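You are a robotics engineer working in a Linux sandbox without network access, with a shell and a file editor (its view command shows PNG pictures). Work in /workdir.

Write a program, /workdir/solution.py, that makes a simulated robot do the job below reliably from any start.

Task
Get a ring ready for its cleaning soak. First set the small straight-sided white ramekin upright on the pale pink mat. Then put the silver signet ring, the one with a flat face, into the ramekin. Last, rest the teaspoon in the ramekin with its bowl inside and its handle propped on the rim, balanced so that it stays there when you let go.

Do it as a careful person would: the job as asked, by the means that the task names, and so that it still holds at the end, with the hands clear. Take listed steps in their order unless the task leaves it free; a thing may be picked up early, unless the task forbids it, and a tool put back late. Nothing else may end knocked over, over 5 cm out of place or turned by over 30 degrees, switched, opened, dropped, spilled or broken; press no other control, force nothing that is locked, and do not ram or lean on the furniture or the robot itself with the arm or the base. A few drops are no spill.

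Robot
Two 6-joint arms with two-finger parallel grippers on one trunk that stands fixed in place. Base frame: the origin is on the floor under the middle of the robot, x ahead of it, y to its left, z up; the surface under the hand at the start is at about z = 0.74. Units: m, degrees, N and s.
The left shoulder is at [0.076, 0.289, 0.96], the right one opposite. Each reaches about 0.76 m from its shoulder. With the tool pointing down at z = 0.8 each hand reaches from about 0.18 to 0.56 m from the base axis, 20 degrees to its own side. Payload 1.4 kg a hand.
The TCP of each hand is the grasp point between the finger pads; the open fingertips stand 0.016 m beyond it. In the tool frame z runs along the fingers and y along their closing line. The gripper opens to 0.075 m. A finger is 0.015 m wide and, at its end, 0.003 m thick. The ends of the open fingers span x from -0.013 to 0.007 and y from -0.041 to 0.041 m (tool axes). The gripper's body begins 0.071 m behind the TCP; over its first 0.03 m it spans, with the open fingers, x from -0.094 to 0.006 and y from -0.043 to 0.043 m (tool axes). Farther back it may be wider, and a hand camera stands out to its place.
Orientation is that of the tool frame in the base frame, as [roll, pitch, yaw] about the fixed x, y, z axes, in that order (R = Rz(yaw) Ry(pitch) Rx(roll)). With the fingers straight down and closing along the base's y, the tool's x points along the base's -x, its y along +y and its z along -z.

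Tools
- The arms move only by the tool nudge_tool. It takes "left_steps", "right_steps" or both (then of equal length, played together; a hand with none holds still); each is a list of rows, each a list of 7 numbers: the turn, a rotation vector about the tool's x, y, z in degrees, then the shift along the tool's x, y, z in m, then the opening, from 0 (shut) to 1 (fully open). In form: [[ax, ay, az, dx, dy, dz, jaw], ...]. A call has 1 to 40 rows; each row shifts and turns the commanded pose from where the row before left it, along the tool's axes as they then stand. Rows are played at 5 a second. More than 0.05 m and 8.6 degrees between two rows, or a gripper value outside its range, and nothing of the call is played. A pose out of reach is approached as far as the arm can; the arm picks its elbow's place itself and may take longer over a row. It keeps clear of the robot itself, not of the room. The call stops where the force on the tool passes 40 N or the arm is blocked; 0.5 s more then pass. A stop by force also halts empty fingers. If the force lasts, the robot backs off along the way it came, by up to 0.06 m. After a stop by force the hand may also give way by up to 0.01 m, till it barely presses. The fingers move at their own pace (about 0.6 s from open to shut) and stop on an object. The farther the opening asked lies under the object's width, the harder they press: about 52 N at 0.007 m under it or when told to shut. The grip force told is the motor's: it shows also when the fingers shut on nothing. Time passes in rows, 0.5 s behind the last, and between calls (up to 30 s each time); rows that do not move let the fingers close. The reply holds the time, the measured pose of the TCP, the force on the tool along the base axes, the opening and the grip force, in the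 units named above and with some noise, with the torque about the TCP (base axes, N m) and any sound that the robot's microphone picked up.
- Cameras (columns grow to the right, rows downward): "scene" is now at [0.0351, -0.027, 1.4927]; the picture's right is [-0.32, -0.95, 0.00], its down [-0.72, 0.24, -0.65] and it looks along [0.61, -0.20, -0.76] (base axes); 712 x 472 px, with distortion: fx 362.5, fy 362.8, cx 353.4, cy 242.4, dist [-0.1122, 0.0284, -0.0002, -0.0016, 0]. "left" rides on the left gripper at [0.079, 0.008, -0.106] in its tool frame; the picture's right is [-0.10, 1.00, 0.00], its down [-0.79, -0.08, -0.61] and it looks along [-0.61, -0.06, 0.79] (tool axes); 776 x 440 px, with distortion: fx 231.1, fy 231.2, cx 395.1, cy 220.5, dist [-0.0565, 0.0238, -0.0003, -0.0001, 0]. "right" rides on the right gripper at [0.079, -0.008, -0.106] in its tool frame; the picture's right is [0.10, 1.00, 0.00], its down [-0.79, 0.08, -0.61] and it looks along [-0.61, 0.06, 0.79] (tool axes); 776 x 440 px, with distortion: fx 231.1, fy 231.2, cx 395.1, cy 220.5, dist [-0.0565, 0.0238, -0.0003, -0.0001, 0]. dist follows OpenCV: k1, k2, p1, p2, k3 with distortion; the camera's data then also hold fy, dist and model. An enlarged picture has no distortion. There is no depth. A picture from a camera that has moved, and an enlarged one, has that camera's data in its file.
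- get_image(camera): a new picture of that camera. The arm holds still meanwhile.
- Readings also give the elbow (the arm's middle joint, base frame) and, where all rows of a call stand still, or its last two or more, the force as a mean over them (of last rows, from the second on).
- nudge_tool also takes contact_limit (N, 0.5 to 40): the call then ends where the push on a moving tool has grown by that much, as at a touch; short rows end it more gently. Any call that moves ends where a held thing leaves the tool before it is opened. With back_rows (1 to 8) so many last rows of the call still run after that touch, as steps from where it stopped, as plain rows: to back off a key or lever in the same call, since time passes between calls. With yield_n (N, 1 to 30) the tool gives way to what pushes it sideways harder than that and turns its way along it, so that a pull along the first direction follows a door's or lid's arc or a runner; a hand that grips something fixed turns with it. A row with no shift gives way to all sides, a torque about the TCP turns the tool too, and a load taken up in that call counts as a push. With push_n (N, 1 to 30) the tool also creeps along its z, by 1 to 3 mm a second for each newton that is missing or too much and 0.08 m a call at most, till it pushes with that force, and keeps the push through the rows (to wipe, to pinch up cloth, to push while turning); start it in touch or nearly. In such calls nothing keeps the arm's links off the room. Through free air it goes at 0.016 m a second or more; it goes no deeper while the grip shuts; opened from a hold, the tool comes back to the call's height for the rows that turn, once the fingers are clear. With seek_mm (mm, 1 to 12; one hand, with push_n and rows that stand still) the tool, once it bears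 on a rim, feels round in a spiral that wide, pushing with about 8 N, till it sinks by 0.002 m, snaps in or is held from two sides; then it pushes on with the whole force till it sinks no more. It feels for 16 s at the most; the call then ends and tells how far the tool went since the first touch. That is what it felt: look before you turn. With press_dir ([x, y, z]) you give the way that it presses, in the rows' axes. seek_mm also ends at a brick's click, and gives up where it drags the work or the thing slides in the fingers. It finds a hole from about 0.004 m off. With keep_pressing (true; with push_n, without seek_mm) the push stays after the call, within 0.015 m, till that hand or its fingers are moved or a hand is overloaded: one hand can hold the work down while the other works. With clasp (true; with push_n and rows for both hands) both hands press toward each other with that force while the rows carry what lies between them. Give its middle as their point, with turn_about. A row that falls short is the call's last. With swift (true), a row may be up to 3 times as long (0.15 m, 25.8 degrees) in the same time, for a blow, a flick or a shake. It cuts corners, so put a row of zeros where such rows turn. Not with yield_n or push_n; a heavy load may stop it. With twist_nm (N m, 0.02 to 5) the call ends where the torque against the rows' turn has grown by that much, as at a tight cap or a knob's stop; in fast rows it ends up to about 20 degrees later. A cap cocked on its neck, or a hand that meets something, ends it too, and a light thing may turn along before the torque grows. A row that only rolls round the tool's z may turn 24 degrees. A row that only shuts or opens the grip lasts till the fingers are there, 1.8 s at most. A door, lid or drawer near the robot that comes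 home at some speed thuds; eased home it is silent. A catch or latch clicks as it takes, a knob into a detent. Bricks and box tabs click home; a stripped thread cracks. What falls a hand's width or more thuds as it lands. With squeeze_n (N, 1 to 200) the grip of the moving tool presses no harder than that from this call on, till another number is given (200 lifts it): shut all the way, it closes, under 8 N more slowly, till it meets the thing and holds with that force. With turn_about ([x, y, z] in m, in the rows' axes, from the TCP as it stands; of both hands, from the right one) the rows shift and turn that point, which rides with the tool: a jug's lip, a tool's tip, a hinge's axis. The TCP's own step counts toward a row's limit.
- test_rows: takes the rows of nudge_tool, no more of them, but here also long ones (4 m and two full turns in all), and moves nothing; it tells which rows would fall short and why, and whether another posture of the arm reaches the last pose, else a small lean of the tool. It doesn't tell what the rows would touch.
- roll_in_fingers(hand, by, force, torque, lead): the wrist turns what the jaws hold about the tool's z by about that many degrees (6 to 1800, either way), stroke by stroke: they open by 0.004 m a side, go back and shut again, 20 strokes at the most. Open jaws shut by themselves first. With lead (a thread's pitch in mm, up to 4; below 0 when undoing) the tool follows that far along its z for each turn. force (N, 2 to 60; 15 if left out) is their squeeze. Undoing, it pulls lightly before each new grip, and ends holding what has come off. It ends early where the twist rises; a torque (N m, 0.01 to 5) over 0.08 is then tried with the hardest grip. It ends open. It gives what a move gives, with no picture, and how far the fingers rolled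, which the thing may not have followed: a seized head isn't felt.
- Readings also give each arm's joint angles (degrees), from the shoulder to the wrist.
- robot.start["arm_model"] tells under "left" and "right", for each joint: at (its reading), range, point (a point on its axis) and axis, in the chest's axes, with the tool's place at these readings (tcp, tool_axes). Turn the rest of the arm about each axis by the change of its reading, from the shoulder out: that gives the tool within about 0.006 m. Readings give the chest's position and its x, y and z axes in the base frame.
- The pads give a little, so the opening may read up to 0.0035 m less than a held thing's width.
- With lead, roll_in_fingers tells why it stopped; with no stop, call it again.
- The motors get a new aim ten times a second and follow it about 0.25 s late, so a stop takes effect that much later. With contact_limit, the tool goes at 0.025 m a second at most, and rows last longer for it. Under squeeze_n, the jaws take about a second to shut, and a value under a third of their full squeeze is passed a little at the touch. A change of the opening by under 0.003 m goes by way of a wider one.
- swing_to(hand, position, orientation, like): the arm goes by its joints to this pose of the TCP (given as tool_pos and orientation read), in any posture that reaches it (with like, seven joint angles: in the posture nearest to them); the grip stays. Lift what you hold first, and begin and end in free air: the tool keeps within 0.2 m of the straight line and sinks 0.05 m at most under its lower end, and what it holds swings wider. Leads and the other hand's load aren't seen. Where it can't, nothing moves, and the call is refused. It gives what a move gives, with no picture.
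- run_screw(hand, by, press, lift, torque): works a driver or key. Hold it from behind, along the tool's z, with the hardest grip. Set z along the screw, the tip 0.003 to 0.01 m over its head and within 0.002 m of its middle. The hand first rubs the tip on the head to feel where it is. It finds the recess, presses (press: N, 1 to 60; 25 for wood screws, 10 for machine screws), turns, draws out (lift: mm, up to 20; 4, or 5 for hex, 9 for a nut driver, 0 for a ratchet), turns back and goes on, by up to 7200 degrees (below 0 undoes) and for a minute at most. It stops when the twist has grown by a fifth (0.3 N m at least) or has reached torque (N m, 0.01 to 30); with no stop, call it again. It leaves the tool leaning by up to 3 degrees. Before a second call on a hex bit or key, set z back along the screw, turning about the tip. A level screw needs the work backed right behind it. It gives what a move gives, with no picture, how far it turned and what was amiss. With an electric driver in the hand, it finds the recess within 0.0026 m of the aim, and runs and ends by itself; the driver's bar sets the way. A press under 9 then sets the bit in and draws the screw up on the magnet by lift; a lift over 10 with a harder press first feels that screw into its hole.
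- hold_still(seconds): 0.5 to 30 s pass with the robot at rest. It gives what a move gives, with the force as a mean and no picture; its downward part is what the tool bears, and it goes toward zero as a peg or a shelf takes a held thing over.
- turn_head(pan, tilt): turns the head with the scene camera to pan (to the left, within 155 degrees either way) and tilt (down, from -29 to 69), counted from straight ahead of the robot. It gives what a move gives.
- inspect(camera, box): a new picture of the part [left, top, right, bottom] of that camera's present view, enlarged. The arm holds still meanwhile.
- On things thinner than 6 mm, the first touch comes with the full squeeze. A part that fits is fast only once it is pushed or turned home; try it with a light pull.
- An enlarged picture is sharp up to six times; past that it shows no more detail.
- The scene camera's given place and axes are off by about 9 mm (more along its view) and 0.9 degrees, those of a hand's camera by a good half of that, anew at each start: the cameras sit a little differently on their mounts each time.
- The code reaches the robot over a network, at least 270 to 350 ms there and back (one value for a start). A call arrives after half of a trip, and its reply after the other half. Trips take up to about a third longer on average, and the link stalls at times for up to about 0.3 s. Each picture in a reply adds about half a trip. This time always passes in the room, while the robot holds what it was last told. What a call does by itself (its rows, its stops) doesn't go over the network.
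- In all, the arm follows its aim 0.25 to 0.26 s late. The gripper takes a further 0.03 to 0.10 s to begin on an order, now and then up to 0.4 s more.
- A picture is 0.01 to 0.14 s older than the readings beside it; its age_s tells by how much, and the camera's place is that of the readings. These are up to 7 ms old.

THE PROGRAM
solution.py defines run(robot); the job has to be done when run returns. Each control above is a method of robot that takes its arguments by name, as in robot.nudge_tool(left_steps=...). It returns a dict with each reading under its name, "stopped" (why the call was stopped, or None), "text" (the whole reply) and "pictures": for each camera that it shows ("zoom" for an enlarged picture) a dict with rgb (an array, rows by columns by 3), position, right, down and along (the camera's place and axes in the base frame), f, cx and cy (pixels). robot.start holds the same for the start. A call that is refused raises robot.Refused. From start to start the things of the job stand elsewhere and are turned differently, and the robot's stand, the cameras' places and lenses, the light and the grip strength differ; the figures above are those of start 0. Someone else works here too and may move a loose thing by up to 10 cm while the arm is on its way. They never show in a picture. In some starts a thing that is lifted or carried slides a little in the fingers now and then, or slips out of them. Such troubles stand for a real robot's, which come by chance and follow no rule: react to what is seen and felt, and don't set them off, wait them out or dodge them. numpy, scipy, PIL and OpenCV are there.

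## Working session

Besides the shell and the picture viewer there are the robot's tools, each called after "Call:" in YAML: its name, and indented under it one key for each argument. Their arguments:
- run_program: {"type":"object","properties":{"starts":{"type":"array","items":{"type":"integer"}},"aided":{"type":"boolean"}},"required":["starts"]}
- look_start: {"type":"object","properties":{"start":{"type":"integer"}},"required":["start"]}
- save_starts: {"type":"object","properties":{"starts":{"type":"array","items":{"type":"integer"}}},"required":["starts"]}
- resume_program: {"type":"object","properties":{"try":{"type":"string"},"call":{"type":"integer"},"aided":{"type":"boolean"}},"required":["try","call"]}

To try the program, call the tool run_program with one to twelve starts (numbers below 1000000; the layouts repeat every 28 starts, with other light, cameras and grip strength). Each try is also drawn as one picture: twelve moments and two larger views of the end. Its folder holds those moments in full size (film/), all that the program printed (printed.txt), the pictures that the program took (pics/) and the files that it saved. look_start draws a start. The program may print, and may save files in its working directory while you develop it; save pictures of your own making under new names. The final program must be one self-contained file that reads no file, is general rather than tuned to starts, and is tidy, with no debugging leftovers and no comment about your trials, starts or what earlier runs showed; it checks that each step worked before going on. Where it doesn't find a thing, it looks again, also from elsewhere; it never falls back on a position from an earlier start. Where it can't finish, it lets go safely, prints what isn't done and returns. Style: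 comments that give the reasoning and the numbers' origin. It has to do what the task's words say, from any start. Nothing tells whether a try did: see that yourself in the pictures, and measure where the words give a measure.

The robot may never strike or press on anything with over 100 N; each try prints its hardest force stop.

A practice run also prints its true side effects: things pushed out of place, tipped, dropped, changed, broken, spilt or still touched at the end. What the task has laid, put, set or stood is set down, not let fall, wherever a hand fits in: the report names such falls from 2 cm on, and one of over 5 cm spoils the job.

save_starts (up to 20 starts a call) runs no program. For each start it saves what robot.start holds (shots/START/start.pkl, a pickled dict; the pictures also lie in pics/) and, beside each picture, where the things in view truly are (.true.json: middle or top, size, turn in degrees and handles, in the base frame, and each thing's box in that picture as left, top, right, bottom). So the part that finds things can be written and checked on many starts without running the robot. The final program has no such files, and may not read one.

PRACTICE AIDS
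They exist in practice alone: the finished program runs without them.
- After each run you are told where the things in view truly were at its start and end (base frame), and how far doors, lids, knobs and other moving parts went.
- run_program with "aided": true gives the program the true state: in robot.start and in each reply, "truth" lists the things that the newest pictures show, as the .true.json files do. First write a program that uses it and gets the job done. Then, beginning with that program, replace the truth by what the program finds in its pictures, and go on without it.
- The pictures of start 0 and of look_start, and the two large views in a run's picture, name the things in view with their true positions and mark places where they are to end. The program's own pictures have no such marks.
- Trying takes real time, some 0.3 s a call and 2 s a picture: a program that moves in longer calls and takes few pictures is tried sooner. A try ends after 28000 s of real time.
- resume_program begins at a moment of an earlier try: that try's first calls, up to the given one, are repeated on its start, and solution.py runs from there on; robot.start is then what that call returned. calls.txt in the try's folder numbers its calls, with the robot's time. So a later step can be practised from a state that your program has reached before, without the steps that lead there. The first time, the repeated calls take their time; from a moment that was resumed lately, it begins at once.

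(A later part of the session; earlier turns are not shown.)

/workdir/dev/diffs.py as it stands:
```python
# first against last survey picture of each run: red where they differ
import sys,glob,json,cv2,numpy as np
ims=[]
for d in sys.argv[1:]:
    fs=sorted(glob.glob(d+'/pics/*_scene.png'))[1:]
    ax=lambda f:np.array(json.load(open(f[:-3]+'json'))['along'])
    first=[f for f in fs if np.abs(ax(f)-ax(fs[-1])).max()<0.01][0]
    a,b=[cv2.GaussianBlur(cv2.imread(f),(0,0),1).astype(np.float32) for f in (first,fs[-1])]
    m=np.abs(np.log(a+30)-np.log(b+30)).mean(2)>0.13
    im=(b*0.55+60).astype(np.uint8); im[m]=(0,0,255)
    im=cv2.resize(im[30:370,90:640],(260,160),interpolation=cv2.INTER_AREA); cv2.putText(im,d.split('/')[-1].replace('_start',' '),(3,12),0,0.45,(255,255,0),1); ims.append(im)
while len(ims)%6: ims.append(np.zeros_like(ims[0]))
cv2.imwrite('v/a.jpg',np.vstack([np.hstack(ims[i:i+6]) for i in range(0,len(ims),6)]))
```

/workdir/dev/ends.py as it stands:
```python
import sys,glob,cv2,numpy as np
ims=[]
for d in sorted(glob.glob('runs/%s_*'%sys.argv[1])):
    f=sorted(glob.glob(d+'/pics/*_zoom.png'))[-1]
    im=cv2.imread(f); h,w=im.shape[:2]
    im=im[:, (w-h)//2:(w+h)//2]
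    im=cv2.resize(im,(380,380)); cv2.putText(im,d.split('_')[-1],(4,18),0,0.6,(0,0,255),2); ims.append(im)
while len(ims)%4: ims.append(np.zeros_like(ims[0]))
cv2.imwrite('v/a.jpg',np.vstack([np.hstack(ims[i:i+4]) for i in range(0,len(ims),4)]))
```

View /workdir/v/b.jpg

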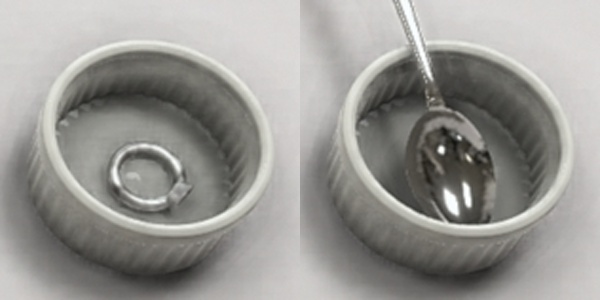

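Call:
run_program:
  starts: [321,322,323,324,325,326,328,329]

```text
start 321: the program ran to its end; ended at 172 s after 97 calls; force stops 0; side effects: none; picture: runs/037_start321/film.png
truly, at the start (base frame, m): bead dish middle [0.447, 0.034, 0.761], turned -153.0 degrees; pink bead mat middle [0.438, -0.198, 0.742], turned 88.0 degrees; silver signet ring middle [0.427, 0.121, 0.748], turned 143.0 degrees; bead spoon middle [0.602, 0.178, 0.747], turned -140.0 degrees; short ruler middle [0.35, -0.186, 0.745], turned 88.0 degrees; silver loop earring middle [0.453, -0.357, 1.122], turned 90.0 degrees; long ruler middle [0.37, 0.168, 0.745], turned 95.0 degrees; blue bead mat middle [0.408, 0.168, 0.742], turned 89.0 degrees; silver disc earring middle [0.419, -0.409, 1.134], turned 90.0 degrees; wire script pendant middle [0.416, -0.431, 1.108], turned 90.0 degrees; spring bead stopper middle [0.467, 0.25, 0.749], turned 90.0 degrees; beaded tassel earring middle [0.391, -0.461, 0.832], turned 90.0 degrees; branch earring stand middle [0.382, -0.437, 0.966], turned 90.0 degrees; spring bead stopper middle [0.467, 0.31, 0.749], turned 90.0 degrees; rear top drawer middle [0.426, -0.299, 0.609], slid to 0.0 (shut 0.0, open 0.305); silver link middle [0.623, -0.434, 1.075], turned to 0.0 degrees (shut 0.0, open 75.0)
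truly, at the end (base frame, m): bead dish middle [0.443, -0.177, 0.761], turned -149.0 degrees; pink bead mat middle [0.438, -0.198, 0.742], turned 89.0 degrees; silver signet ring middle [0.439, -0.18, 0.756], turned 98.0 degrees; bead spoon middle [0.479, -0.168, 0.778], turned -167.0 degrees; short ruler middle [0.35, -0.186, 0.745], turned 88.0 degrees; long ruler middle [0.37, 0.168, 0.745], turned 95.0 degrees; spring bead stopper middle [0.467, 0.31, 0.749], turned 90.0 degrees; blue bead mat middle [0.408, 0.168, 0.742], turned 89.0 degrees; spring bead stopper middle [0.467, 0.25, 0.749], turned 90.0 degrees; silver loop earring middle [0.453, -0.357, 1.122], turned 90.0 degrees; branch earring stand middle [0.382, -0.437, 0.966], turned 90.0 degrees; silver disc earring middle [0.419, -0.409, 1.134], turned 90.0 degrees
truly, parts that move: rear top drawer slides from 0 (shut) to 305 (open) mm: 0 at the start, 0 to 0 on the way, 0 at the end; silver link turns from 0 (shut) to 75 (open) degrees: 0 at the start, 0 to 0 on the way, 0 at the end; silver link turns from 0 (shut) to 75 (open) degrees: 0 at the start, 0 to 0 on the way, 0 at the end; silver link turns from 0 (shut) to 75 (open) degrees: -0.1 at the start, -0.1 to -0.1 on the way, -0.1 at the end
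Done: the ramekin is on the pink mat, with the ring in it and the spoon propped on its rim.

start 322: the program ran to its end; ended at 238 s after 130 calls; force stops 0; side effects: none; picture: runs/037_start322/film.png
truly, at the start (base frame, m): bead dish middle [0.45, 0.126, 0.761], turned 178.0 degrees; pink bead mat middle [0.388, -0.198, 0.742], turned 88.0 degrees; silver signet ring middle [0.376, 0.095, 0.748], turned -51.0 degrees; bead spoon middle [0.575, 0.176, 0.747], turned 123.0 degrees; long ruler middle [0.32, 0.168, 0.745], turned 95.0 degrees; blue bead mat middle [0.358, 0.168, 0.742], turned 89.0 degrees; short ruler middle [0.3, -0.186, 0.745], turned 88.0 degrees; spring bead stopper middle [0.417, 0.25, 0.749], turned 90.0 degrees; spring bead stopper middle [0.417, 0.31, 0.749], turned 90.0 degrees; silver loop earring middle [0.403, -0.357, 1.122], turned 90.0 degrees; silver disc earring middle [0.369, -0.409, 1.134], turned 90.0 degrees; wire script pendant middle [0.366, -0.431, 1.108], turned 90.0 degrees; purple bracelet middle [0.63, 0.395, 0.852], turned 90.0 degrees; beaded tassel earring middle [0.341, -0.461, 0.832], turned 90.0 degrees; bracelet arm middle [0.63, 0.37, 0.81], turned 90.0 degrees; branch earring stand middle [0.332, -0.437, 0.966], turned 90.0 degrees
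truly, at the end (base frame, m): bead dish middle [0.386, -0.174, 0.761], turned 139.0 degrees; pink bead mat middle [0.388, -0.198, 0.742], turned 88.0 degrees; silver signet ring middle [0.385, -0.175, 0.756], turned -139.0 degrees; bead spoon middle [0.424, -0.165, 0.778], turned -169.0 degrees; short ruler middle [0.3, -0.186, 0.745], turned 88.0 degrees; spring bead stopper middle [0.417, 0.31, 0.749], turned 90.0 degrees; long ruler middle [0.32, 0.168, 0.745], turned 95.0 degrees; spring bead stopper middle [0.417, 0.25, 0.749], turned 90.0 degrees; silver loop earring middle [0.403, -0.357, 1.122], turned 90.0 degrees; blue bead mat middle [0.358, 0.168, 0.742], turned 89.0 degrees; silver disc earring middle [0.369, -0.409, 1.134], turned 90.0 degrees; wire script pendant middle [0.366, -0.431, 1.108], turned 90.0 degrees; branch earring stand middle [0.332, -0.437, 0.966], turned 90.0 degrees; beaded tassel earring middle [0.341, -0.461, 0.832], turned 90.0 degrees; measuring jug middle [0.46, 0.64, 0.812], turned 30.0 degrees
truly, parts that move: rear top drawer slides from 0 (shut) to 305 (open) mm: 0 at the start, 0 to 0 on the way, 0 at the end; far bead box lid turns from 0 (shut) to 115 (open) degrees: -0 at the start, -0 to -0 on the way, -0 at the end; near bead box lid turns from 0 (shut) to 115 (open) degrees: -0 at the start, -0 to -0 on the way, -0 at the end
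Looking again, as the right arm stopped (stopped in row 16 (right hand): the held thing left the tool; the commanded pose is now the measured one).
Looking again, as the spoon is not where it was.
Done: the ramekin is on the pink mat, with the ring in it and the spoon propped on its rim.

start 323: the program ran to its end; ended at 207 s after 114 calls; force stops 0; side effects: none; picture: runs/037_start323/film.png
truly, at the start (base frame, m): bead dish middle [0.434, -0.014, 0.761], turned 17.0 degrees; pink bead mat middle [0.388, -0.248, 0.742], turned 89.0 degrees; silver signet ring middle [0.396, 0.126, 0.748], turned 171.0 degrees; bead spoon middle [0.567, 0.111, 0.747], turned 139.0 degrees; long ruler middle [0.32, 0.118, 0.745], turned 95.0 degrees; blue bead mat middle [0.358, 0.118, 0.742], turned 89.0 degrees; short ruler middle [0.3, -0.235, 0.745], turned 88.0 degrees; spring bead stopper middle [0.417, 0.2, 0.749], turned 90.0 degrees; spring bead stopper middle [0.417, 0.26, 0.749], turned 90.0 degrees; silver loop earring middle [0.403, -0.406, 1.122], turned 90.0 degrees; silver disc earring middle [0.369, -0.459, 1.134], turned 90.0 degrees; wire script pendant middle [0.366, -0.481, 1.108], turned 90.0 degrees; beaded tassel earring middle [0.342, -0.511, 0.832], turned 90.0 degrees; branch earring stand middle [0.332, -0.486, 0.966], turned 90.0 degrees; purple bracelet middle [0.63, 0.345, 0.852], turned 90.0 degrees; rear top drawer middle [0.377, -0.349, 0.609], slid to 0.0 (shut 0.0, open 0.305)
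truly, at the end (base frame, m): bead dish middle [0.392, -0.229, 0.761], turned 59.0 degrees; pink bead mat middle [0.388, -0.248, 0.742], turned 89.0 degrees; silver signet ring middle [0.391, -0.229, 0.756], turned 141.0 degrees; bead spoon middle [0.429, -0.222, 0.778], turned -166.0 degrees; short ruler middle [0.3, -0.236, 0.745], turned 88.0 degrees; spring bead stopper middle [0.417, 0.26, 0.749], turned 90.0 degrees; long ruler middle [0.32, 0.118, 0.745], turned 95.0 degrees; measuring jug middle [0.46, 0.59, 0.812], turned 30.0 degrees; spring bead stopper middle [0.417, 0.2, 0.749], turned 90.0 degrees; silver loop earring middle [0.403, -0.406, 1.122], turned 90.0 degrees; blue bead mat middle [0.358, 0.118, 0.742], turned 89.0 degrees; silver disc earring middle [0.369, -0.459, 1.134], turned 90.0 degrees; wire script pendant middle [0.366, -0.481, 1.108], turned 90.0 degrees
truly, parts that move: rear top drawer slides from 0 (shut) to 305 (open) mm: 0 at the start, 0 to 0 on the way, 0 at the end; far bead box lid turns from 0 (shut) to 115 (open) degrees: -0 at the start, -0 to -0 on the way, -0 at the end; near bead box lid turns from 0 (shut) to 115 (open) degrees: -0 at the start, -0 to -0 on the way, -0 at the end; silver link turns from 0 (shut) to 75 (open) degrees: -0.1 at the start, -0.1 to -0.1 on the way, -0.1 at the end; silver link turns from 0 (shut) to 75 (open) degrees: 0 at the start, 0 to 0 on the way, 0 at the end; silver link turns from 0 (shut) to 75 (open) degrees: -0 at the start, -0 to -0 on the way, -0 at the end
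Looking again, as the spoon is not where it was.
Done: the ramekin is on the pink mat, with the ring in it and the spoon propped on its rim.

start 324: the program ran to its end; ended at 183 s after 100 calls; force stops 0; side effects: none; picture: runs/037_start324/film.png
truly, at the start (base frame, m): bead dish middle [0.333, 0.038, 0.761], turned -164.0 degrees; pink bead mat middle [0.338, -0.248, 0.742], turned 88.0 degrees; silver signet ring middle [0.377, 0.143, 0.748], turned 53.0 degrees; bead spoon middle [0.631, 0.128, 0.747], turned -155.0 degrees; blue bead mat middle [0.308, 0.118, 0.742], turned 89.0 degrees; long ruler middle [0.27, 0.118, 0.745], turned 95.0 degrees; short ruler middle [0.25, -0.236, 0.745], turned 88.0 degrees; spring bead stopper middle [0.367, 0.2, 0.749], turned 90.0 degrees; spring bead stopper middle [0.367, 0.26, 0.749], turned 90.0 degrees; far bead box lid middle [0.629, -0.06, 0.778], turned to -0.0 degrees (shut 0.0, open 115.0); purple bracelet middle [0.58, 0.345, 0.852], turned 90.0 degrees; silver disc earring middle [0.319, -0.459, 1.134], turned 90.0 degrees; far bead box middle [0.629, -0.059, 0.758], turned 90.0 degrees; wire script pendant middle [0.316, -0.481, 1.108], turned 90.0 degrees; bracelet arm middle [0.58, 0.32, 0.81], turned 90.0 degrees; near bead box lid middle [0.657, -0.248, 0.778], turned to -0.0 degrees (shut 0.0, open 115.0)
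truly, at the end (base frame, m): bead dish middle [0.351, -0.229, 0.761], turned 169.0 degrees; pink bead mat middle [0.338, -0.248, 0.742], turned 88.0 degrees; silver signet ring middle [0.349, -0.23, 0.756], turned 8.0 degrees; bead spoon middle [0.387, -0.218, 0.778], turned -167.0 degrees; short ruler middle [0.25, -0.236, 0.745], turned 88.0 degrees; spring bead stopper middle [0.367, 0.26, 0.749], turned 90.0 degrees; measuring jug middle [0.41, 0.59, 0.812], turned 30.0 degrees; spring bead stopper middle [0.367, 0.2, 0.749], turned 90.0 degrees; long ruler middle [0.27, 0.118, 0.745], turned 95.0 degrees; silver loop earring middle [0.353, -0.407, 1.122], turned 90.0 degrees; blue bead mat middle [0.308, 0.118, 0.742], turned 89.0 degrees; silver disc earring middle [0.319, -0.459, 1.134], turned 90.0 degrees; wire script pendant middle [0.316, -0.481, 1.108], turned 90.0 degrees; branch earring stand middle [0.282, -0.487, 0.966], turned 90.0 degrees; beaded tassel earring middle [0.291, -0.511, 0.832], turned 90.0 degrees
truly, parts that move: far bead box lid turns from 0 (shut) to 115 (open) degrees: -0 at the start, -0 to -0 on the way, -0 at the end; near bead box lid turns from 0 (shut) to 115 (open) degrees: -0 at the start, -0 to -0 on the way, -0 at the end; silver link turns from 0 (shut) to 75 (open) degrees: -0.1 at the start, -0.1 to -0.1 on the way, -0.1 at the end; silver link turns from 0 (shut) to 75 (open) degrees: 0 at the start, 0 to 0 on the way, 0 at the end; silver link turns from 0 (shut) to 75 (open) degrees: -0 at the start, -0 to -0 on the way, -0 at the end; silver link turns from 0 (shut) to 75 (open) degrees: -0.1 at the start, -0.1 to -0.1 on the way, -0.1 at the end
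Done: the ramekin is on the pink mat, with the ring in it and the spoon propped on its rim.

start 325: the program ran to its end; ended at 183 s after 103 calls; force stops 0; side effects: none; picture: runs/037_start325/film.png
truly, at the start (base frame, m): bead dish middle [0.412, -0.034, 0.761], turned -164.0 degrees; pink bead mat middle [0.388, -0.298, 0.742], turned 88.0 degrees; silver signet ring middle [0.374, 0.078, 0.748], turned 101.0 degrees; bead spoon middle [0.662, 0.095, 0.747], turned -171.0 degrees; long ruler middle [0.32, 0.068, 0.745], turned 95.0 degrees; blue bead mat middle [0.358, 0.068, 0.742], turned 89.0 degrees; spring bead stopper middle [0.417, 0.15, 0.749], turned 90.0 degrees; spring bead stopper middle [0.417, 0.21, 0.749], turned 90.0 degrees; short ruler middle [0.3, -0.286, 0.745], turned 88.0 degrees; silver loop earring middle [0.403, -0.457, 1.122], turned 90.0 degrees; purple bracelet middle [0.63, 0.295, 0.852], turned 90.0 degrees; bracelet arm middle [0.63, 0.27, 0.81], turned 90.0 degrees; far bead box lid middle [0.679, -0.11, 0.778], turned to -0.0 degrees (shut 0.0, open 115.0); silver disc earring middle [0.369, -0.509, 1.134], turned 90.0 degrees; far bead box middle [0.679, -0.109, 0.758], turned 90.0 degrees; wire script pendant middle [0.366, -0.531, 1.108], turned 90.0 degrees
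truly, at the end (base frame, m): bead dish middle [0.392, -0.277, 0.761], turned -150.0 degrees; pink bead mat middle [0.388, -0.298, 0.742], turned 89.0 degrees; silver signet ring middle [0.389, -0.278, 0.756], turned 9.0 degrees; bead spoon middle [0.429, -0.278, 0.778], turned -179.0 degrees; short ruler middle [0.3, -0.286, 0.745], turned 88.0 degrees; measuring jug middle [0.46, 0.54, 0.812], turned 30.0 degrees; long ruler middle [0.32, 0.068, 0.745], turned 95.0 degrees; spring bead stopper middle [0.417, 0.21, 0.749], turned 90.0 degrees; blue bead mat middle [0.358, 0.068, 0.742], turned 89.0 degrees; ultrasonic cleaner cord middle [0.289, 0.765, 0.755]
truly, parts that move: far bead box lid turns from 0 (shut) to 115 (open) degrees: -0 at the start, -0 to -0 on the way, -0 at the end; rear top drawer slides from 0 (shut) to 305 (open) mm: 0 at the start, 0 to 0 on the way, 0 at the end
Done: the ramekin is on the pink mat, with the ring in it and the spoon propped on its rim.

start 326: the program ran to its end; ended at 191 s after 106 calls; force stops 0; side effects: none; picture: runs/037_start326/film.png
truly, at the start (base frame, m): bead dish middle [0.382, 0.02, 0.761], turned 90.0 degrees; pink bead mat middle [0.388, -0.198, 0.742], turned 88.0 degrees; silver signet ring middle [0.421, 0.092, 0.748], turned 112.0 degrees; bead spoon middle [0.628, 0.143, 0.747], turned -2.0 degrees; long ruler middle [0.32, 0.168, 0.745], turned 95.0 degrees; blue bead mat middle [0.358, 0.168, 0.742], turned 89.0 degrees; spring bead stopper middle [0.417, 0.25, 0.749], turned 90.0 degrees; short ruler middle [0.3, -0.186, 0.745], turned 88.0 degrees; spring bead stopper middle [0.417, 0.31, 0.749], turned 90.0 degrees; silver loop earring middle [0.403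, -0.357, 1.122], turned 90.0 degrees; silver disc earring middle [0.369, -0.409, 1.134], turned 90.0 degrees; wire script pendant middle [0.366, -0.431, 1.108], turned 90.0 degrees; far bead box lid middle [0.679, -0.01, 0.778], turned to -0.0 degrees (shut 0.0, open 115.0); beaded tassel earring middle [0.341, -0.461, 0.832], turned 90.0 degrees; purple bracelet middle [0.63, 0.395, 0.852], turned 90.0 degrees; branch earring stand middle [0.332, -0.437, 0.966], turned 90.0 degrees
truly, at the end (base frame, m): bead dish middle [0.392, -0.178, 0.761], turned 106.0 degrees; pink bead mat middle [0.388, -0.198, 0.742], turned 89.0 degrees; silver signet ring middle [0.387, -0.183, 0.756], turned 98.0 degrees; bead spoon middle [0.426, -0.159, 0.778], turned -153.0 degrees; short ruler middle [0.3, -0.186, 0.745], turned 88.0 degrees; spring bead stopper middle [0.417, 0.31, 0.749], turned 90.0 degrees; long ruler middle [0.32, 0.168, 0.745], turned 95.0 degrees; spring bead stopper middle [0.417, 0.25, 0.749], turned 90.0 degrees; silver loop earring middle [0.403, -0.357, 1.122], turned 90.0 degrees; blue bead mat middle [0.358, 0.168, 0.742], turned 89.0 degrees; silver disc earring middle [0.369, -0.409, 1.134], turned 90.0 degrees; branch earring stand middle [0.332, -0.437, 0.966], turned 90.0 degrees; wire script pendant middle [0.366, -0.431, 1.108], turned 90.0 degrees; beaded tassel earring middle [0.341, -0.461, 0.832], turned 90.0 degrees; measuring jug middle [0.46, 0.64, 0.812], turned 30.0 degrees
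truly, parts that move: far bead box lid turns from 0 (shut) to 115 (open) degrees: -0 at the start, -0 to -0 on the way, -0 at the end; rear top drawer slides from 0 (shut) to 305 (open) mm: 0 at the start, 0 to 0 on the way, 0 at the end; near bead box lid turns from 0 (shut) to 115 (open) degrees: -0 at the start, -0 to -0 on the way, -0 at the end; silver link turns from 0 (shut) to 75 (open) degrees: 0 at the start, 0 to 0 on the way, 0 at the end; silver link turns from 0 (shut) to 75 (open) degrees: -0.1 at the start, -0.1 to -0.1 on the way, -0.1 at the end; silver link turns from 0 (shut) to 75 (open) degrees: -0 at the start, -0 to -0 on the way, -0 at the end; silver link turns from 0 (shut) to 75 (open) degrees: -0.1 at the start, -0.1 to -0.1 on the way, -0.1 at the end
Done: the ramekin is on the pink mat, with the ring in it and the spoon propped on its rim.

start 328: the program ran to its end; ended at 183 s after 105 calls; force stops 0; side effects: none; picture: runs/037_start328/film.png
truly, at the start (base frame, m): bead dish middle [0.393, 0.029, 0.761], turned 108.0 degrees; pink bead mat middle [0.388, -0.198, 0.742], turned 88.0 degrees; silver signet ring middle [0.401, 0.119, 0.748], turned -66.0 degrees; bead spoon middle [0.612, 0.219, 0.747], turned 135.0 degrees; short ruler middle [0.3, -0.186, 0.745], turned 88.0 degrees; long ruler middle [0.32, 0.168, 0.745], turned 95.0 degrees; blue bead mat middle [0.358, 0.168, 0.742], turned 89.0 degrees; spring bead stopper middle [0.417, 0.25, 0.749], turned 90.0 degrees; spring bead stopper middle [0.417, 0.31, 0.749], turned 90.0 degrees; silver disc earring middle [0.369, -0.409, 1.134], turned 90.0 degrees; beaded tassel earring middle [0.341, -0.461, 0.832], turned 90.0 degrees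; branch earring stand middle [0.332, -0.437, 0.966], turned 90.0 degrees; rear top drawer middle [0.376, -0.299, 0.609], slid to 0.0 (shut 0.0, open 0.305); silver link middle [0.602, -0.406, 1.078], turned to -0.1 degrees (shut 0.0, open 75.0); silver link middle [0.573, -0.434, 1.075], turned to 0.0 degrees (shut 0.0, open 75.0); far bead box lid middle [0.679, -0.01, 0.778], turned to -0.0 degrees (shut 0.0, open 115.0)
truly, at the end (base frame, m): bead dish middle [0.39, -0.176, 0.761], turned 126.0 degrees; pink bead mat middle [0.388, -0.198, 0.742], turned 88.0 degrees; silver signet ring middle [0.386, -0.177, 0.756], turned -97.0 degrees; bead spoon middle [0.429, -0.167, 0.779], turned -164.0 degrees; short ruler middle [0.3, -0.186, 0.745], turned 88.0 degrees; long ruler middle [0.32, 0.168, 0.745], turned 95.0 degrees; spring bead stopper middle [0.417, 0.31, 0.749], turned 90.0 degrees; silver loop earring middle [0.403, -0.357, 1.122], turned 90.0 degrees; spring bead stopper middle [0.417, 0.25, 0.749], turned 90.0 degrees; silver disc earring middle [0.369, -0.409, 1.134], turned 90.0 degrees; blue bead mat middle [0.358, 0.168, 0.742], turned 89.0 degrees; branch earring stand middle [0.332, -0.437, 0.966], turned 90.0 degrees; wire script pendant middle [0.366, -0.431, 1.108], turned 90.0 degrees; beaded tassel earring middle [0.341, -0.461, 0.832], turned 90.0 degrees; measuring jug middle [0.46, 0.64, 0.812], turned 30.0 degrees
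truly, parts that move: rear top drawer slides from 0 (shut) to 305 (open) mm: 0 at the start, 0 to 0 on the way, 0 at the end; silver link turns from 0 (shut) to 75 (open) degrees: -0.1 at the start, -0.1 to -0.1 on the way, -0.1 at the end; silver link turns from 0 (shut) to 75 (open) degrees: 0 at the start, 0 to 0 on the way, 0 at the end; far bead box lid turns from 0 (shut) to 115 (open) degrees: -0 at the start, -0 to -0 on the way, -0 at the end
Done: the ramekin is on the pink mat, with the ring in it and the spoon propped on its rim.

start 329: the program ran to its end; ended at 186 s after 100 calls; force stops 0; side effects: none; picture: runs/037_start329/film.png
truly, at the start (base frame, m): bead dish middle [0.393, 0.045, 0.763], turned -17.0 degrees; pink bead mat middle [0.438, -0.248, 0.742], turned 89.0 degrees; silver signet ring middle [0.478, 0.043, 0.748], turned 165.0 degrees; bead spoon middle [0.618, 0.135, 0.747], turned 95.0 degrees; short ruler middle [0.35, -0.235, 0.745], turned 88.0 degrees; long ruler middle [0.37, 0.118, 0.745], turned 95.0 degrees; blue bead mat middle [0.408, 0.118, 0.742], turned 89.0 degrees; spring bead stopper middle [0.467, 0.2, 0.749], turned 90.0 degrees; silver loop earring middle [0.453, -0.406, 1.122], turned 90.0 degrees; spring bead stopper middle [0.467, 0.26, 0.749], turned 90.0 degrees; silver disc earring middle [0.419, -0.459, 1.134], turned 90.0 degrees; wire script pendant middle [0.416, -0.481, 1.108], turned 90.0 degrees; beaded tassel earring middle [0.392, -0.511, 0.832], turned 90.0 degrees; branch earring stand middle [0.382, -0.486, 0.966], turned 90.0 degrees; rear top drawer middle [0.427, -0.349, 0.609], slid to 0.0 (shut 0.0, open 0.305)
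truly, at the end (base frame, m): bead dish middle [0.439, -0.231, 0.761], turned -16.0 degrees; pink bead mat middle [0.438, -0.248, 0.742], turned 89.0 degrees; silver signet ring middle [0.435, -0.232, 0.756], turned 136.0 degrees; bead spoon middle [0.477, -0.232, 0.778], turned -178.0 degrees; short ruler middle [0.35, -0.235, 0.745], turned 88.0 degrees; spring bead stopper middle [0.467, 0.26, 0.749], turned 90.0 degrees
truly, parts that move: rear top drawer slides from 0 (shut) to 305 (open) mm: 0 at the start, 0 to 0 on the way, 0 at the end; far bead box lid turns from 0 (shut) to 115 (open) degrees: -0 at the start, -0 to -0 on the way, -0 at the end; near bead box lid turns from 0 (shut) to 115 (open) degrees: -0 at the start, -0 to -0 on the way, -0 at the end; silver link turns from 0 (shut) to 75 (open) degrees: 0 at the start, 0 to 0 on the way, 0 at the end; silver link turns from 0 (shut) to 75 (open) degrees: -0.1 at the start, -0.1 to -0.1 on the way, -0.1 at the end
Done: the ramekin is on the pink mat, with the ring in it and the spoon propped on its rim.
```

Call:
run_program:
  starts: [330,331,332,333,335,336,337,339]

```text
start 330: the program ran to its end; ended at 182 s after 99 calls; force stops 0; side effects: none; picture: runs/038_start330/film.png
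truly, at the start (base frame, m): bead dish middle [0.401, 0.014, 0.761], turned 88.0 degrees; pink bead mat middle [0.338, -0.248, 0.742], turned 88.0 degrees; silver signet ring middle [0.317, 0.164, 0.748], turned -9.0 degrees; bead spoon middle [0.544, 0.152, 0.747], turned 101.0 degrees; long ruler middle [0.27, 0.118, 0.745], turned 95.0 degrees; blue bead mat middle [0.308, 0.118, 0.742], turned 89.0 degrees; spring bead stopper middle [0.367, 0.2, 0.749], turned 90.0 degrees; short ruler middle [0.25, -0.236, 0.745], turned 88.0 degrees; spring bead stopper middle [0.367, 0.26, 0.749], turned 90.0 degrees; purple bracelet middle [0.58, 0.345, 0.852], turned 90.0 degrees; far bead box lid middle [0.629, -0.06, 0.778], turned to -0.0 degrees (shut 0.0, open 115.0); silver disc earring middle [0.319, -0.459, 1.134], turned 90.0 degrees; wire script pendant middle [0.316, -0.481, 1.108], turned 90.0 degrees; far bead box middle [0.629, -0.059, 0.758], turned 90.0 degrees; bracelet arm middle [0.58, 0.32, 0.81], turned 90.0 degrees; near bead box lid middle [0.657, -0.248, 0.778], turned to -0.0 degrees (shut 0.0, open 115.0)
truly, at the end (base frame, m): bead dish middle [0.361, -0.229, 0.761], turned 73.0 degrees; pink bead mat middle [0.338, -0.248, 0.742], turned 89.0 degrees; silver signet ring middle [0.353, -0.231, 0.756], turned -54.0 degrees; bead spoon middle [0.397, -0.222, 0.778], turned -166.0 degrees; short ruler middle [0.25, -0.236, 0.745], turned 88.0 degrees; spring bead stopper middle [0.367, 0.26, 0.749], turned 90.0 degrees; measuring jug middle [0.41, 0.59, 0.812], turned 30.0 degrees; spring bead stopper middle [0.367, 0.2, 0.749], turned 90.0 degrees; long ruler middle [0.27, 0.118, 0.745], turned 96.0 degrees; silver loop earring middle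 [0.353, -0.407, 1.122], turned 90.0 degrees; blue bead mat middle [0.308, 0.118, 0.742], turned 89.0 degrees; silver disc earring middle [0.319, -0.459, 1.134], turned 90.0 degrees; wire script pendant middle [0.316, -0.481, 1.108], turned 90.0 degrees; branch earring stand middle [0.282, -0.487, 0.966], turned 90.0 degrees; beaded tassel earring middle [0.291, -0.511, 0.832], turned 90.0 degrees
truly, parts that move: far bead box lid turns from 0 (shut) to 115 (open) degrees: -0 at the start, -0 to -0 on the way, -0 at the end; near bead box lid turns from 0 (shut) to 115 (open) degrees: -0 at the start, -0 to -0 on the way, -0 at the end; silver link turns from 0 (shut) to 75 (open) degrees: -0.1 at the start, -0.1 to -0.1 on the way, -0.1 at the end; silver link turns from 0 (shut) to 75 (open) degrees: 0 at the start, 0 to 0 on the way, 0 at the end; silver link turns from 0 (shut) to 75 (open) degrees: -0 at the start, -0 to -0 on the way, -0 at the end
Done: the ramekin is on the pink mat, with the ring in it and the spoon propped on its rim.

start 331: the program ran to its end; ended at 228 s after 124 calls; force stops 0; side effects: none; picture: runs/038_start331/film.png
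truly, at the start (base frame, m): bead dish middle [0.432, -0.08, 0.761], turned 90.0 degrees; pink bead mat middle [0.438, -0.298, 0.742], turned 88.0 degrees; silver signet ring middle [0.504, -0.027, 0.748], turned -46.0 degrees; bead spoon middle [0.581, 0.221, 0.747], turned -83.0 degrees; short ruler middle [0.35, -0.286, 0.745], turned 88.0 degrees; long ruler middle [0.37, 0.068, 0.745], turned 95.0 degrees; blue bead mat middle [0.408, 0.068, 0.742], turned 89.0 degrees; spring bead stopper middle [0.467, 0.15, 0.749], turned 90.0 degrees; silver loop earring middle [0.453, -0.457, 1.122], turned 90.0 degrees; spring bead stopper middle [0.467, 0.21, 0.749], turned 90.0 degrees; silver disc earring middle [0.419, -0.509, 1.134], turned 90.0 degrees; wire script pendant middle [0.416, -0.531, 1.108], turned 90.0 degrees; beaded tassel earring middle [0.391, -0.561, 0.832], turned 90.0 degrees; branch earring stand middle [0.382, -0.537, 0.966], turned 90.0 degrees; rear top drawer middle [0.426, -0.399, 0.609], slid to 0.0 (shut 0.0, open 0.305); silver link middle [0.623, -0.534, 1.075], turned to 0.0 degrees (shut 0.0, open 75.0)
truly, at the end (base frame, m): bead dish middle [0.441, -0.279, 0.761], turned 32.0 degrees; pink bead mat middle [0.438, -0.298, 0.742], turned 88.0 degrees; silver signet ring middle [0.435, -0.279, 0.756], turned -58.0 degrees; bead spoon middle [0.479, -0.278, 0.778], turned 178.0 degrees; short ruler middle [0.35, -0.286, 0.745], turned 88.0 degrees; measuring jug middle [0.51, 0.54, 0.812], turned 30.0 degrees; ultrasonic cleaner plug middle [0.282, 0.78, 0.835], turned 90.0 degrees; long ruler middle [0.369, 0.068, 0.745], turned 95.0 degrees; spring bead stopper middle [0.467, 0.21, 0.749], turned 90.0 degrees
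truly, parts that move: rear top drawer slides from 0 (shut) to 305 (open) mm: 0 at the start, 0 to 0 on the way, 0 at the end; silver link turns from 0 (shut) to 75 (open) degrees: 0 at the start, 0 to 0 on the way, 0 at the end
Looking again, as the left arm stopped (stopped in row 9 (left hand): the held thing left the tool; the commanded pose is now the measured one).
Done: the ramekin is on the pink mat, with the ring in it and the spoon propped on its rim.

start 332: the program ran to its end; ended at 195 s after 112 calls; force stops 0; side effects: none; picture: runs/038_start332/film.png
truly, at the start (base frame, m): bead dish middle [0.419, 0.051, 0.761], turned 3.0 degrees; pink bead mat middle [0.388, -0.198, 0.742], turned 88.0 degrees; silver signet ring middle [0.378, 0.16, 0.748], turned -116.0 degrees; bead spoon middle [0.577, 0.232, 0.747], turned 162.0 degrees; short ruler middle [0.3, -0.186, 0.745], turned 88.0 degrees; long ruler middle [0.32, 0.168, 0.745], turned 95.0 degrees; blue bead mat middle [0.358, 0.168, 0.742], turned 89.0 degrees; spring bead stopper middle [0.417, 0.25, 0.749], turned 90.0 degrees; spring bead stopper middle [0.417, 0.31, 0.749], turned 90.0 degrees; silver loop earring middle [0.403, -0.357, 1.122], turned 90.0 degrees; silver disc earring middle [0.369, -0.409, 1.134], turned 90.0 degrees; purple bracelet middle [0.63, 0.395, 0.852], turned 90.0 degrees; wire script pendant middle [0.366, -0.431, 1.108], turned 90.0 degrees; beaded tassel earring middle [0.341, -0.461, 0.832], turned 90.0 degrees; bracelet arm middle [0.63, 0.37, 0.81], turned 90.0 degrees; far bead box lid middle [0.679, -0.01, 0.778], turned to -0.0 degrees (shut 0.0, open 115.0)
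truly, at the end (base frame, m): bead dish middle [0.39, -0.177, 0.761], turned 7.0 degrees; pink bead mat middle [0.388, -0.198, 0.742], turned 88.0 degrees; silver signet ring middle [0.384, -0.177, 0.756], turned -161.0 degrees; bead spoon middle [0.429, -0.165, 0.779], turned -176.0 degrees; short ruler middle [0.3, -0.186, 0.745], turned 88.0 degrees; spring bead stopper middle [0.417, 0.31, 0.749], turned 90.0 degrees; long ruler middle [0.32, 0.168, 0.745], turned 95.0 degrees; silver loop earring middle [0.403, -0.357, 1.122], turned 90.0 degrees; spring bead stopper middle [0.417, 0.25, 0.749], turned 90.0 degrees; blue bead mat middle [0.358, 0.168, 0.742], turned 89.0 degrees; silver disc earring middle [0.369, -0.409, 1.134], turned 90.0 degrees; wire script pendant middle [0.366, -0.431, 1.108], turned 90.0 degrees; branch earring stand middle [0.332, -0.437, 0.966], turned 90.0 degrees; beaded tassel earring middle [0.341, -0.461, 0.832], turned 90.0 degrees; measuring jug middle [0.46, 0.64, 0.812], turned 30.0 degrees
truly, parts that move: far bead box lid turns from 0 (shut) to 115 (open) degrees: -0 at the start, -0 to -0 on the way, -0 at the end; rear top drawer slides from 0 (shut) to 305 (open) mm: 0 at the start, 0 to 0 on the way, 0 at the end; near bead box lid turns from 0 (shut) to 115 (open) degrees: -0 at the start, -0 to -0 on the way, -0 at the end; silver link turns from 0 (shut) to 75 (open) degrees: -0.1 at the start, -0.1 to -0.1 on the way, -0.1 at the end; silver link turns from 0 (shut) to 75 (open) degrees: 0 at the start, 0 to 0 on the way, 0 at the end
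Looking again, as the ring is not where it was.
Done: the ramekin is on the pink mat, with the ring in it and the spoon propped on its rim.

start 333: the program ran to its end; ended at 179 s after 98 calls; force stops 0; side effects: none; picture: runs/038_start333/film.png
truly, at the start (base frame, m): bead dish middle [0.386, 0.056, 0.761], turned 135.0 degrees; pink bead mat middle [0.388, -0.198, 0.742], turned 89.0 degrees; silver signet ring middle [0.37, 0.194, 0.748], turned 159.0 degrees; bead spoon middle [0.578, 0.209, 0.747], turned -101.0 degrees; long ruler middle [0.32, 0.168, 0.745], turned 95.0 degrees; blue bead mat middle [0.358, 0.168, 0.742], turned 89.0 degrees; spring bead stopper middle [0.417, 0.25, 0.749], turned 90.0 degrees; spring bead stopper middle [0.417, 0.31, 0.749], turned 90.0 degrees; short ruler middle [0.3, -0.185, 0.745], turned 88.0 degrees; silver loop earring middle [0.403, -0.356, 1.122], turned 90.0 degrees; purple bracelet middle [0.63, 0.395, 0.852], turned 90.0 degrees; silver disc earring middle [0.369, -0.409, 1.134], turned 90.0 degrees; wire script pendant middle [0.366, -0.431, 1.108], turned 90.0 degrees; bracelet arm middle [0.63, 0.37, 0.81], turned 90.0 degrees; beaded tassel earring middle [0.342, -0.461, 0.832], turned 90.0 degrees; branch earring stand middle [0.332, -0.436, 0.966], turned 90.0 degrees
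truly, at the end (base frame, m): bead dish middle [0.392, -0.176, 0.761], turned 150.0 degrees; pink bead mat middle [0.388, -0.198, 0.742], turned 89.0 degrees; silver signet ring middle [0.39, -0.178, 0.756], turned 113.0 degrees; bead spoon middle [0.43, -0.169, 0.778], turned -167.0 degrees; short ruler middle [0.3, -0.185, 0.745], turned 88.0 degrees; spring bead stopper middle [0.417, 0.31, 0.749], turned 90.0 degrees; long ruler middle [0.32, 0.168, 0.745], turned 95.0 degrees; spring bead stopper middle [0.417, 0.25, 0.749], turned 90.0 degrees; blue bead mat middle [0.358, 0.168, 0.742], turned 89.0 degrees; silver loop earring middle [0.403, -0.356, 1.122], turned 90.0 degrees; silver disc earring middle [0.369, -0.409, 1.134], turned 90.0 degrees; wire script pendant middle [0.366, -0.431, 1.108], turned 90.0 degrees; measuring jug middle [0.46, 0.64, 0.812], turned 30.0 degrees; branch earring stand middle [0.332, -0.436, 0.966], turned 90.0 degrees; beaded tassel earring middle [0.342, -0.461, 0.832], turned 90.0 degrees
truly, parts that move: rear top drawer slides from 0 (shut) to 305 (open) mm: 0 at the start, 0 to 0 on the way, 0 at the end
Done: the ramekin is on the pink mat, with the ring in it and the spoon propped on its rim.

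start 335: the program ran to its end; ended at 183 s after 105 calls; force stops 0; side effects: none; picture: runs/038_start335/film.png
truly, at the start (base frame, m): bead dish middle [0.32, 0.032, 0.763], turned -71.0 degrees; pink bead mat middle [0.388, -0.198, 0.742], turned 88.0 degrees; silver signet ring middle [0.411, 0.117, 0.748], turned 1.0 degrees; bead spoon middle [0.56, 0.151, 0.747], turned 156.0 degrees; long ruler middle [0.32, 0.168, 0.745], turned 95.0 degrees; short ruler middle [0.3, -0.186, 0.745], turned 88.0 degrees; blue bead mat middle [0.358, 0.168, 0.742], turned 89.0 degrees; spring bead stopper middle [0.417, 0.25, 0.749], turned 90.0 degrees; spring bead stopper middle [0.417, 0.31, 0.749], turned 90.0 degrees; beaded tassel earring middle [0.341, -0.461, 0.832], turned 90.0 degrees; branch earring stand middle [0.332, -0.437, 0.966], turned 90.0 degrees; rear top drawer middle [0.376, -0.299, 0.609], slid to 0.0 (shut 0.0, open 0.305); silver link middle [0.602, -0.406, 1.078], turned to -0.1 degrees (shut 0.0, open 75.0); silver link middle [0.573, -0.434, 1.075], turned to 0.0 degrees (shut 0.0, open 75.0); purple bracelet middle [0.63, 0.395, 0.852], turned 90.0 degrees; far bead box lid middle [0.679, -0.01, 0.778], turned to -0.0 degrees (shut 0.0, open 115.0)
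truly, at the end (base frame, m): bead dish middle [0.393, -0.178, 0.761], turned -84.0 degrees; pink bead mat middle [0.388, -0.198, 0.742], turned 88.0 degrees; silver signet ring middle [0.391, -0.178, 0.756], turned -23.0 degrees; bead spoon middle [0.44, -0.168, 0.78], turned -168.0 degrees; short ruler middle [0.3, -0.186, 0.745], turned 88.0 degrees; long ruler middle [0.32, 0.168, 0.745], turned 95.0 degrees; spring bead stopper middle [0.417, 0.31, 0.749], turned 90.0 degrees; spring bead stopper middle [0.417, 0.25, 0.749], turned 90.0 degrees; blue bead mat middle [0.358, 0.168, 0.742], turned 89.0 degrees; silver loop earring middle [0.403, -0.357, 1.122], turned 90.0 degrees; silver disc earring middle [0.369, -0.409, 1.134], turned 90.0 degrees; branch earring stand middle [0.332, -0.437, 0.966], turned 90.0 degrees; wire script pendant middle [0.366, -0.431, 1.108], turned 90.0 degrees; beaded tassel earring middle [0.341, -0.461, 0.832], turned 90.0 degrees; measuring jug middle [0.46, 0.64, 0.812], turned 30.0 degrees
truly, parts that move: rear top drawer slides from 0 (shut) to 305 (open) mm: 0 at the start, 0 to 0 on the way, 0 at the end; silver link turns from 0 (shut) to 75 (open) degrees: -0.1 at the start, -0.1 to -0.1 on the way, -0.1 at the end; silver link turns from 0 (shut) to 75 (open) degrees: 0 at the start, 0 to 0 on the way, 0 at the end; far bead box lid turns from 0 (shut) to 115 (open) degrees: -0 at the start, -0 to -0 on the way, -0 at the end; silver link turns from 0 (shut) to 75 (open) degrees: -0.1 at the start, -0.1 to -0.1 on the way, -0.1 at the end
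Done: the ramekin is on the pink mat, with the ring in it and the spoon propped on its rim.

start 336: the program ran to its end; ended at 238 s after 135 calls; force stops 0; side effects: none; picture: runs/038_start336/film.png
truly, at the start (base frame, m): bead dish middle [0.469, -0.054, 0.761], turned 84.0 degrees; pink bead mat middle [0.438, -0.298, 0.742], turned 88.0 degrees; silver signet ring middle [0.428, 0.15, 0.748], turned -99.0 degrees; bead spoon middle [0.668, 0.096, 0.747], turned 158.0 degrees; long ruler middle [0.37, 0.068, 0.745], turned 95.0 degrees; blue bead mat middle [0.408, 0.068, 0.742], turned 89.0 degrees; spring bead stopper middle [0.467, 0.15, 0.749], turned 90.0 degrees; spring bead stopper middle [0.467, 0.21, 0.749], turned 90.0 degrees; short ruler middle [0.35, -0.286, 0.745], turned 88.0 degrees; silver loop earring middle [0.453, -0.457, 1.122], turned 90.0 degrees; silver disc earring middle [0.419, -0.509, 1.134], turned 90.0 degrees; wire script pendant middle [0.416, -0.531, 1.108], turned 90.0 degrees; purple bracelet middle [0.68, 0.295, 0.852], turned 90.0 degrees; bracelet arm middle [0.68, 0.27, 0.81], turned 90.0 degrees
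truly, at the end (base frame, m): bead dish middle [0.44, -0.279, 0.761], turned 56.0 degrees; pink bead mat middle [0.438, -0.298, 0.742], turned 88.0 degrees; silver signet ring middle [0.432, -0.28, 0.756], turned -145.0 degrees; bead spoon middle [0.48, -0.28, 0.779], turned 179.0 degrees; short ruler middle [0.35, -0.286, 0.745], turned 88.0 degrees; measuring jug middle [0.51, 0.54, 0.812], turned 30.0 degrees; long ruler middle [0.37, 0.068, 0.745], turned 95.0 degrees
truly, parts that move: far bead box lid turns from 0 (shut) to 115 (open) degrees: -0 at the start, -0 to -0 on the way, -0 at the end; rear top drawer slides from 0 (shut) to 305 (open) mm: 0 at the start, 0 to 0 on the way, 0 at the end; near bead box lid turns from 0 (shut) to 115 (open) degrees: -0 at the start, -0 to -0 on the way, -0 at the end; silver link turns from 0 (shut) to 75 (open) degrees: 0 at the start, 0 to 0 on the way, 0 at the end; silver link turns from 0 (shut) to 75 (open) degrees: -0.1 at the start, -0.1 to -0.1 on the way, -0.1 at the end
Looking again, as the ring is not where it was.
Done: the ramekin is on the pink mat, with the ring in it and the spoon propped on its rim.

start 337: the program ran to its end; ended at 197 s after 109 calls; force stops 0; side effects: none; picture: runs/038_start337/film.png
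truly, at the start (base frame, m): bead dish middle [0.384, 0.099, 0.761], turned -41.0 degrees; pink bead mat middle [0.388, -0.198, 0.742], turned 89.0 degrees; silver signet ring middle [0.441, 0.195, 0.748], turned -146.0 degrees; bead spoon middle [0.568, 0.166, 0.747], turned -10.0 degrees; short ruler middle [0.3, -0.185, 0.745], turned 88.0 degrees; long ruler middle [0.32, 0.168, 0.745], turned 95.0 degrees; blue bead mat middle [0.358, 0.168, 0.742], turned 89.0 degrees; spring bead stopper middle [0.417, 0.25, 0.749], turned 90.0 degrees; spring bead stopper middle [0.417, 0.31, 0.749], turned 90.0 degrees; silver loop earring middle [0.403, -0.356, 1.122], turned 90.0 degrees; silver disc earring middle [0.369, -0.409, 1.134], turned 90.0 degrees; wire script pendant middle [0.366, -0.431, 1.108], turned 90.0 degrees; purple bracelet middle [0.63, 0.395, 0.852], turned 90.0 degrees
truly, at the end (base frame, m): bead dish middle [0.39, -0.177, 0.761], turned 6.0 degrees; pink bead mat middle [0.388, -0.198, 0.742], turned 89.0 degrees; silver signet ring middle [0.387, -0.177, 0.756], turned 158.0 degrees; bead spoon middle [0.426, -0.167, 0.778], turned -163.0 degrees; short ruler middle [0.3, -0.185, 0.745], turned 88.0 degrees; long ruler middle [0.32, 0.168, 0.745], turned 95.0 degrees; spring bead stopper middle [0.417, 0.31, 0.749], turned 90.0 degrees; spring bead stopper middle [0.417, 0.25, 0.749], turned 90.0 degrees; blue bead mat middle [0.358, 0.168, 0.742], turned 89.0 degrees; silver loop earring middle [0.403, -0.356, 1.122], turned 90.0 degrees; silver disc earring middle [0.369, -0.409, 1.134], turned 90.0 degrees; branch earring stand middle [0.332, -0.436, 0.966], turned 90.0 degrees; wire script pendant middle [0.366, -0.431, 1.108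], turned 90.0 degrees; beaded tassel earring middle [0.342, -0.461, 0.832], turned 90.0 degrees; measuring jug middle [0.46, 0.64, 0.812], turned 30.0 degrees
truly, parts that move: near bead box lid turns from 0 (shut) to 115 (open) degrees: -0 at the start, -0 to -0 on the way, -0 at the end; silver link turns from 0 (shut) to 75 (open) degrees: -0.1 at the start, -0.1 to -0.1 on the way, -0.1 at the end; silver link turns from 0 (shut) to 75 (open) degrees: 0 at the start, 0 to 0 on the way, 0 at the end
Looking again, as the ring is not where it was.
Done: the ramekin is on the pink mat, with the ring in it and the spoon propped on its rim.

start 339: the program ran to its end; ended at 200 s after 107 calls; force stops 0; side effects: none; picture: runs/038_start339/film.png
truly, at the start (base frame, m): bead dish middle [0.343, 0.054, 0.763], turned -61.0 degrees; pink bead mat middle [0.388, -0.248, 0.742], turned 89.0 degrees; silver signet ring middle [0.385, 0.119, 0.748], turned -108.0 degrees; bead spoon middle [0.591, 0.106, 0.747], turned -15.0 degrees; short ruler middle [0.3, -0.235, 0.745], turned 88.0 degrees; long ruler middle [0.32, 0.118, 0.745], turned 95.0 degrees; blue bead mat middle [0.358, 0.118, 0.742], turned 89.0 degrees; spring bead stopper middle [0.417, 0.2, 0.749], turned 90.0 degrees; spring bead stopper middle [0.417, 0.26, 0.749], turned 90.0 degrees; silver loop earring middle [0.403, -0.406, 1.122], turned 90.0 degrees; silver disc earring middle [0.369, -0.459, 1.134], turned 90.0 degrees; wire script pendant middle [0.366, -0.481, 1.108], turned 90.0 degrees; purple bracelet middle [0.63, 0.345, 0.852], turned 90.0 degrees; beaded tassel earring middle [0.342, -0.511, 0.832], turned 90.0 degrees; far bead box lid middle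 [0.679, -0.06, 0.778], turned to -0.0 degrees (shut 0.0, open 115.0); branch earring stand middle [0.332, -0.486, 0.966], turned 90.0 degrees
truly, at the end (base frame, m): bead dish middle [0.385, -0.228, 0.761], turned -78.0 degrees; pink bead mat middle [0.388, -0.248, 0.742], turned 89.0 degrees; silver signet ring middle [0.38, -0.23, 0.756], turned -139.0 degrees; bead spoon middle [0.422, -0.217, 0.778], turned -167.0 degrees; short ruler middle [0.3, -0.235, 0.745], turned 88.0 degrees; spring bead stopper middle [0.417, 0.26, 0.749], turned 90.0 degrees; measuring jug middle [0.46, 0.59, 0.812], turned 30.0 degrees; long ruler middle [0.32, 0.119, 0.745], turned 95.0 degrees; spring bead stopper middle [0.417, 0.2, 0.749], turned 90.0 degrees; silver loop earring middle [0.403, -0.406, 1.122], turned 90.0 degrees; blue bead mat middle [0.358, 0.118, 0.742], turned 89.0 degrees; silver disc earring middle [0.369, -0.459, 1.134], turned 90.0 degrees
truly, parts that move: far bead box lid turns from 0 (shut) to 115 (open) degrees: -0 at the start, -0 to -0 on the way, -0 at the end; rear top drawer slides from 0 (shut) to 305 (open) mm: 0 at the start, 0 to 0 on the way, 0 at the end
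Looking again, as the ring is not where it was.
Done: the ramekin is on the pink mat, with the ring in it and the spoon propped on its rim.
```

```bash
cd /workdir && for d in runs/03[678]_*; do cmp -s solution.py $d/solution.py || echo "differs $d"; done; grep -nE "open\(|pickle|truth|spy|imwrite" solution.py | head; ls -d runs/03[678]_* | wc -l; echo slips; grep -c "left the tool\|not in the fingers\|shifted" runs/03[678]_*/printed.txt | grep -v ':0' | tr '\n' ' '; echo; echo moved; grep -l "not where" runs/03[678]_*/printed.txt | wc -l; python3 dev/ends.py 037 && cp v/a.jpg v/e1.jpg && python3 dev/ends.py 038 && cp v/a.jpg v/e2.jpg && python3 -c "
import cv2,numpy as np; a=np.vstack([cv2.imread('v/e1.jpg'),cv2.imread('v/e2.jpg')]); cv2.imwrite('v/b.jpg',cv2.resize(a,None,fx=0.62,fy=0.62,interpolation=cv2.INTER_AREA))" && python3 dev/diffs.py runs/037_* runs/038_*
```

```text
28
slips
runs/036_start320/printed.txt:1 runs/036_start334/printed.txt:2 runs/037_start322/printed.txt:1 runs/038_start331/printed.txt:1 
moved
10
```

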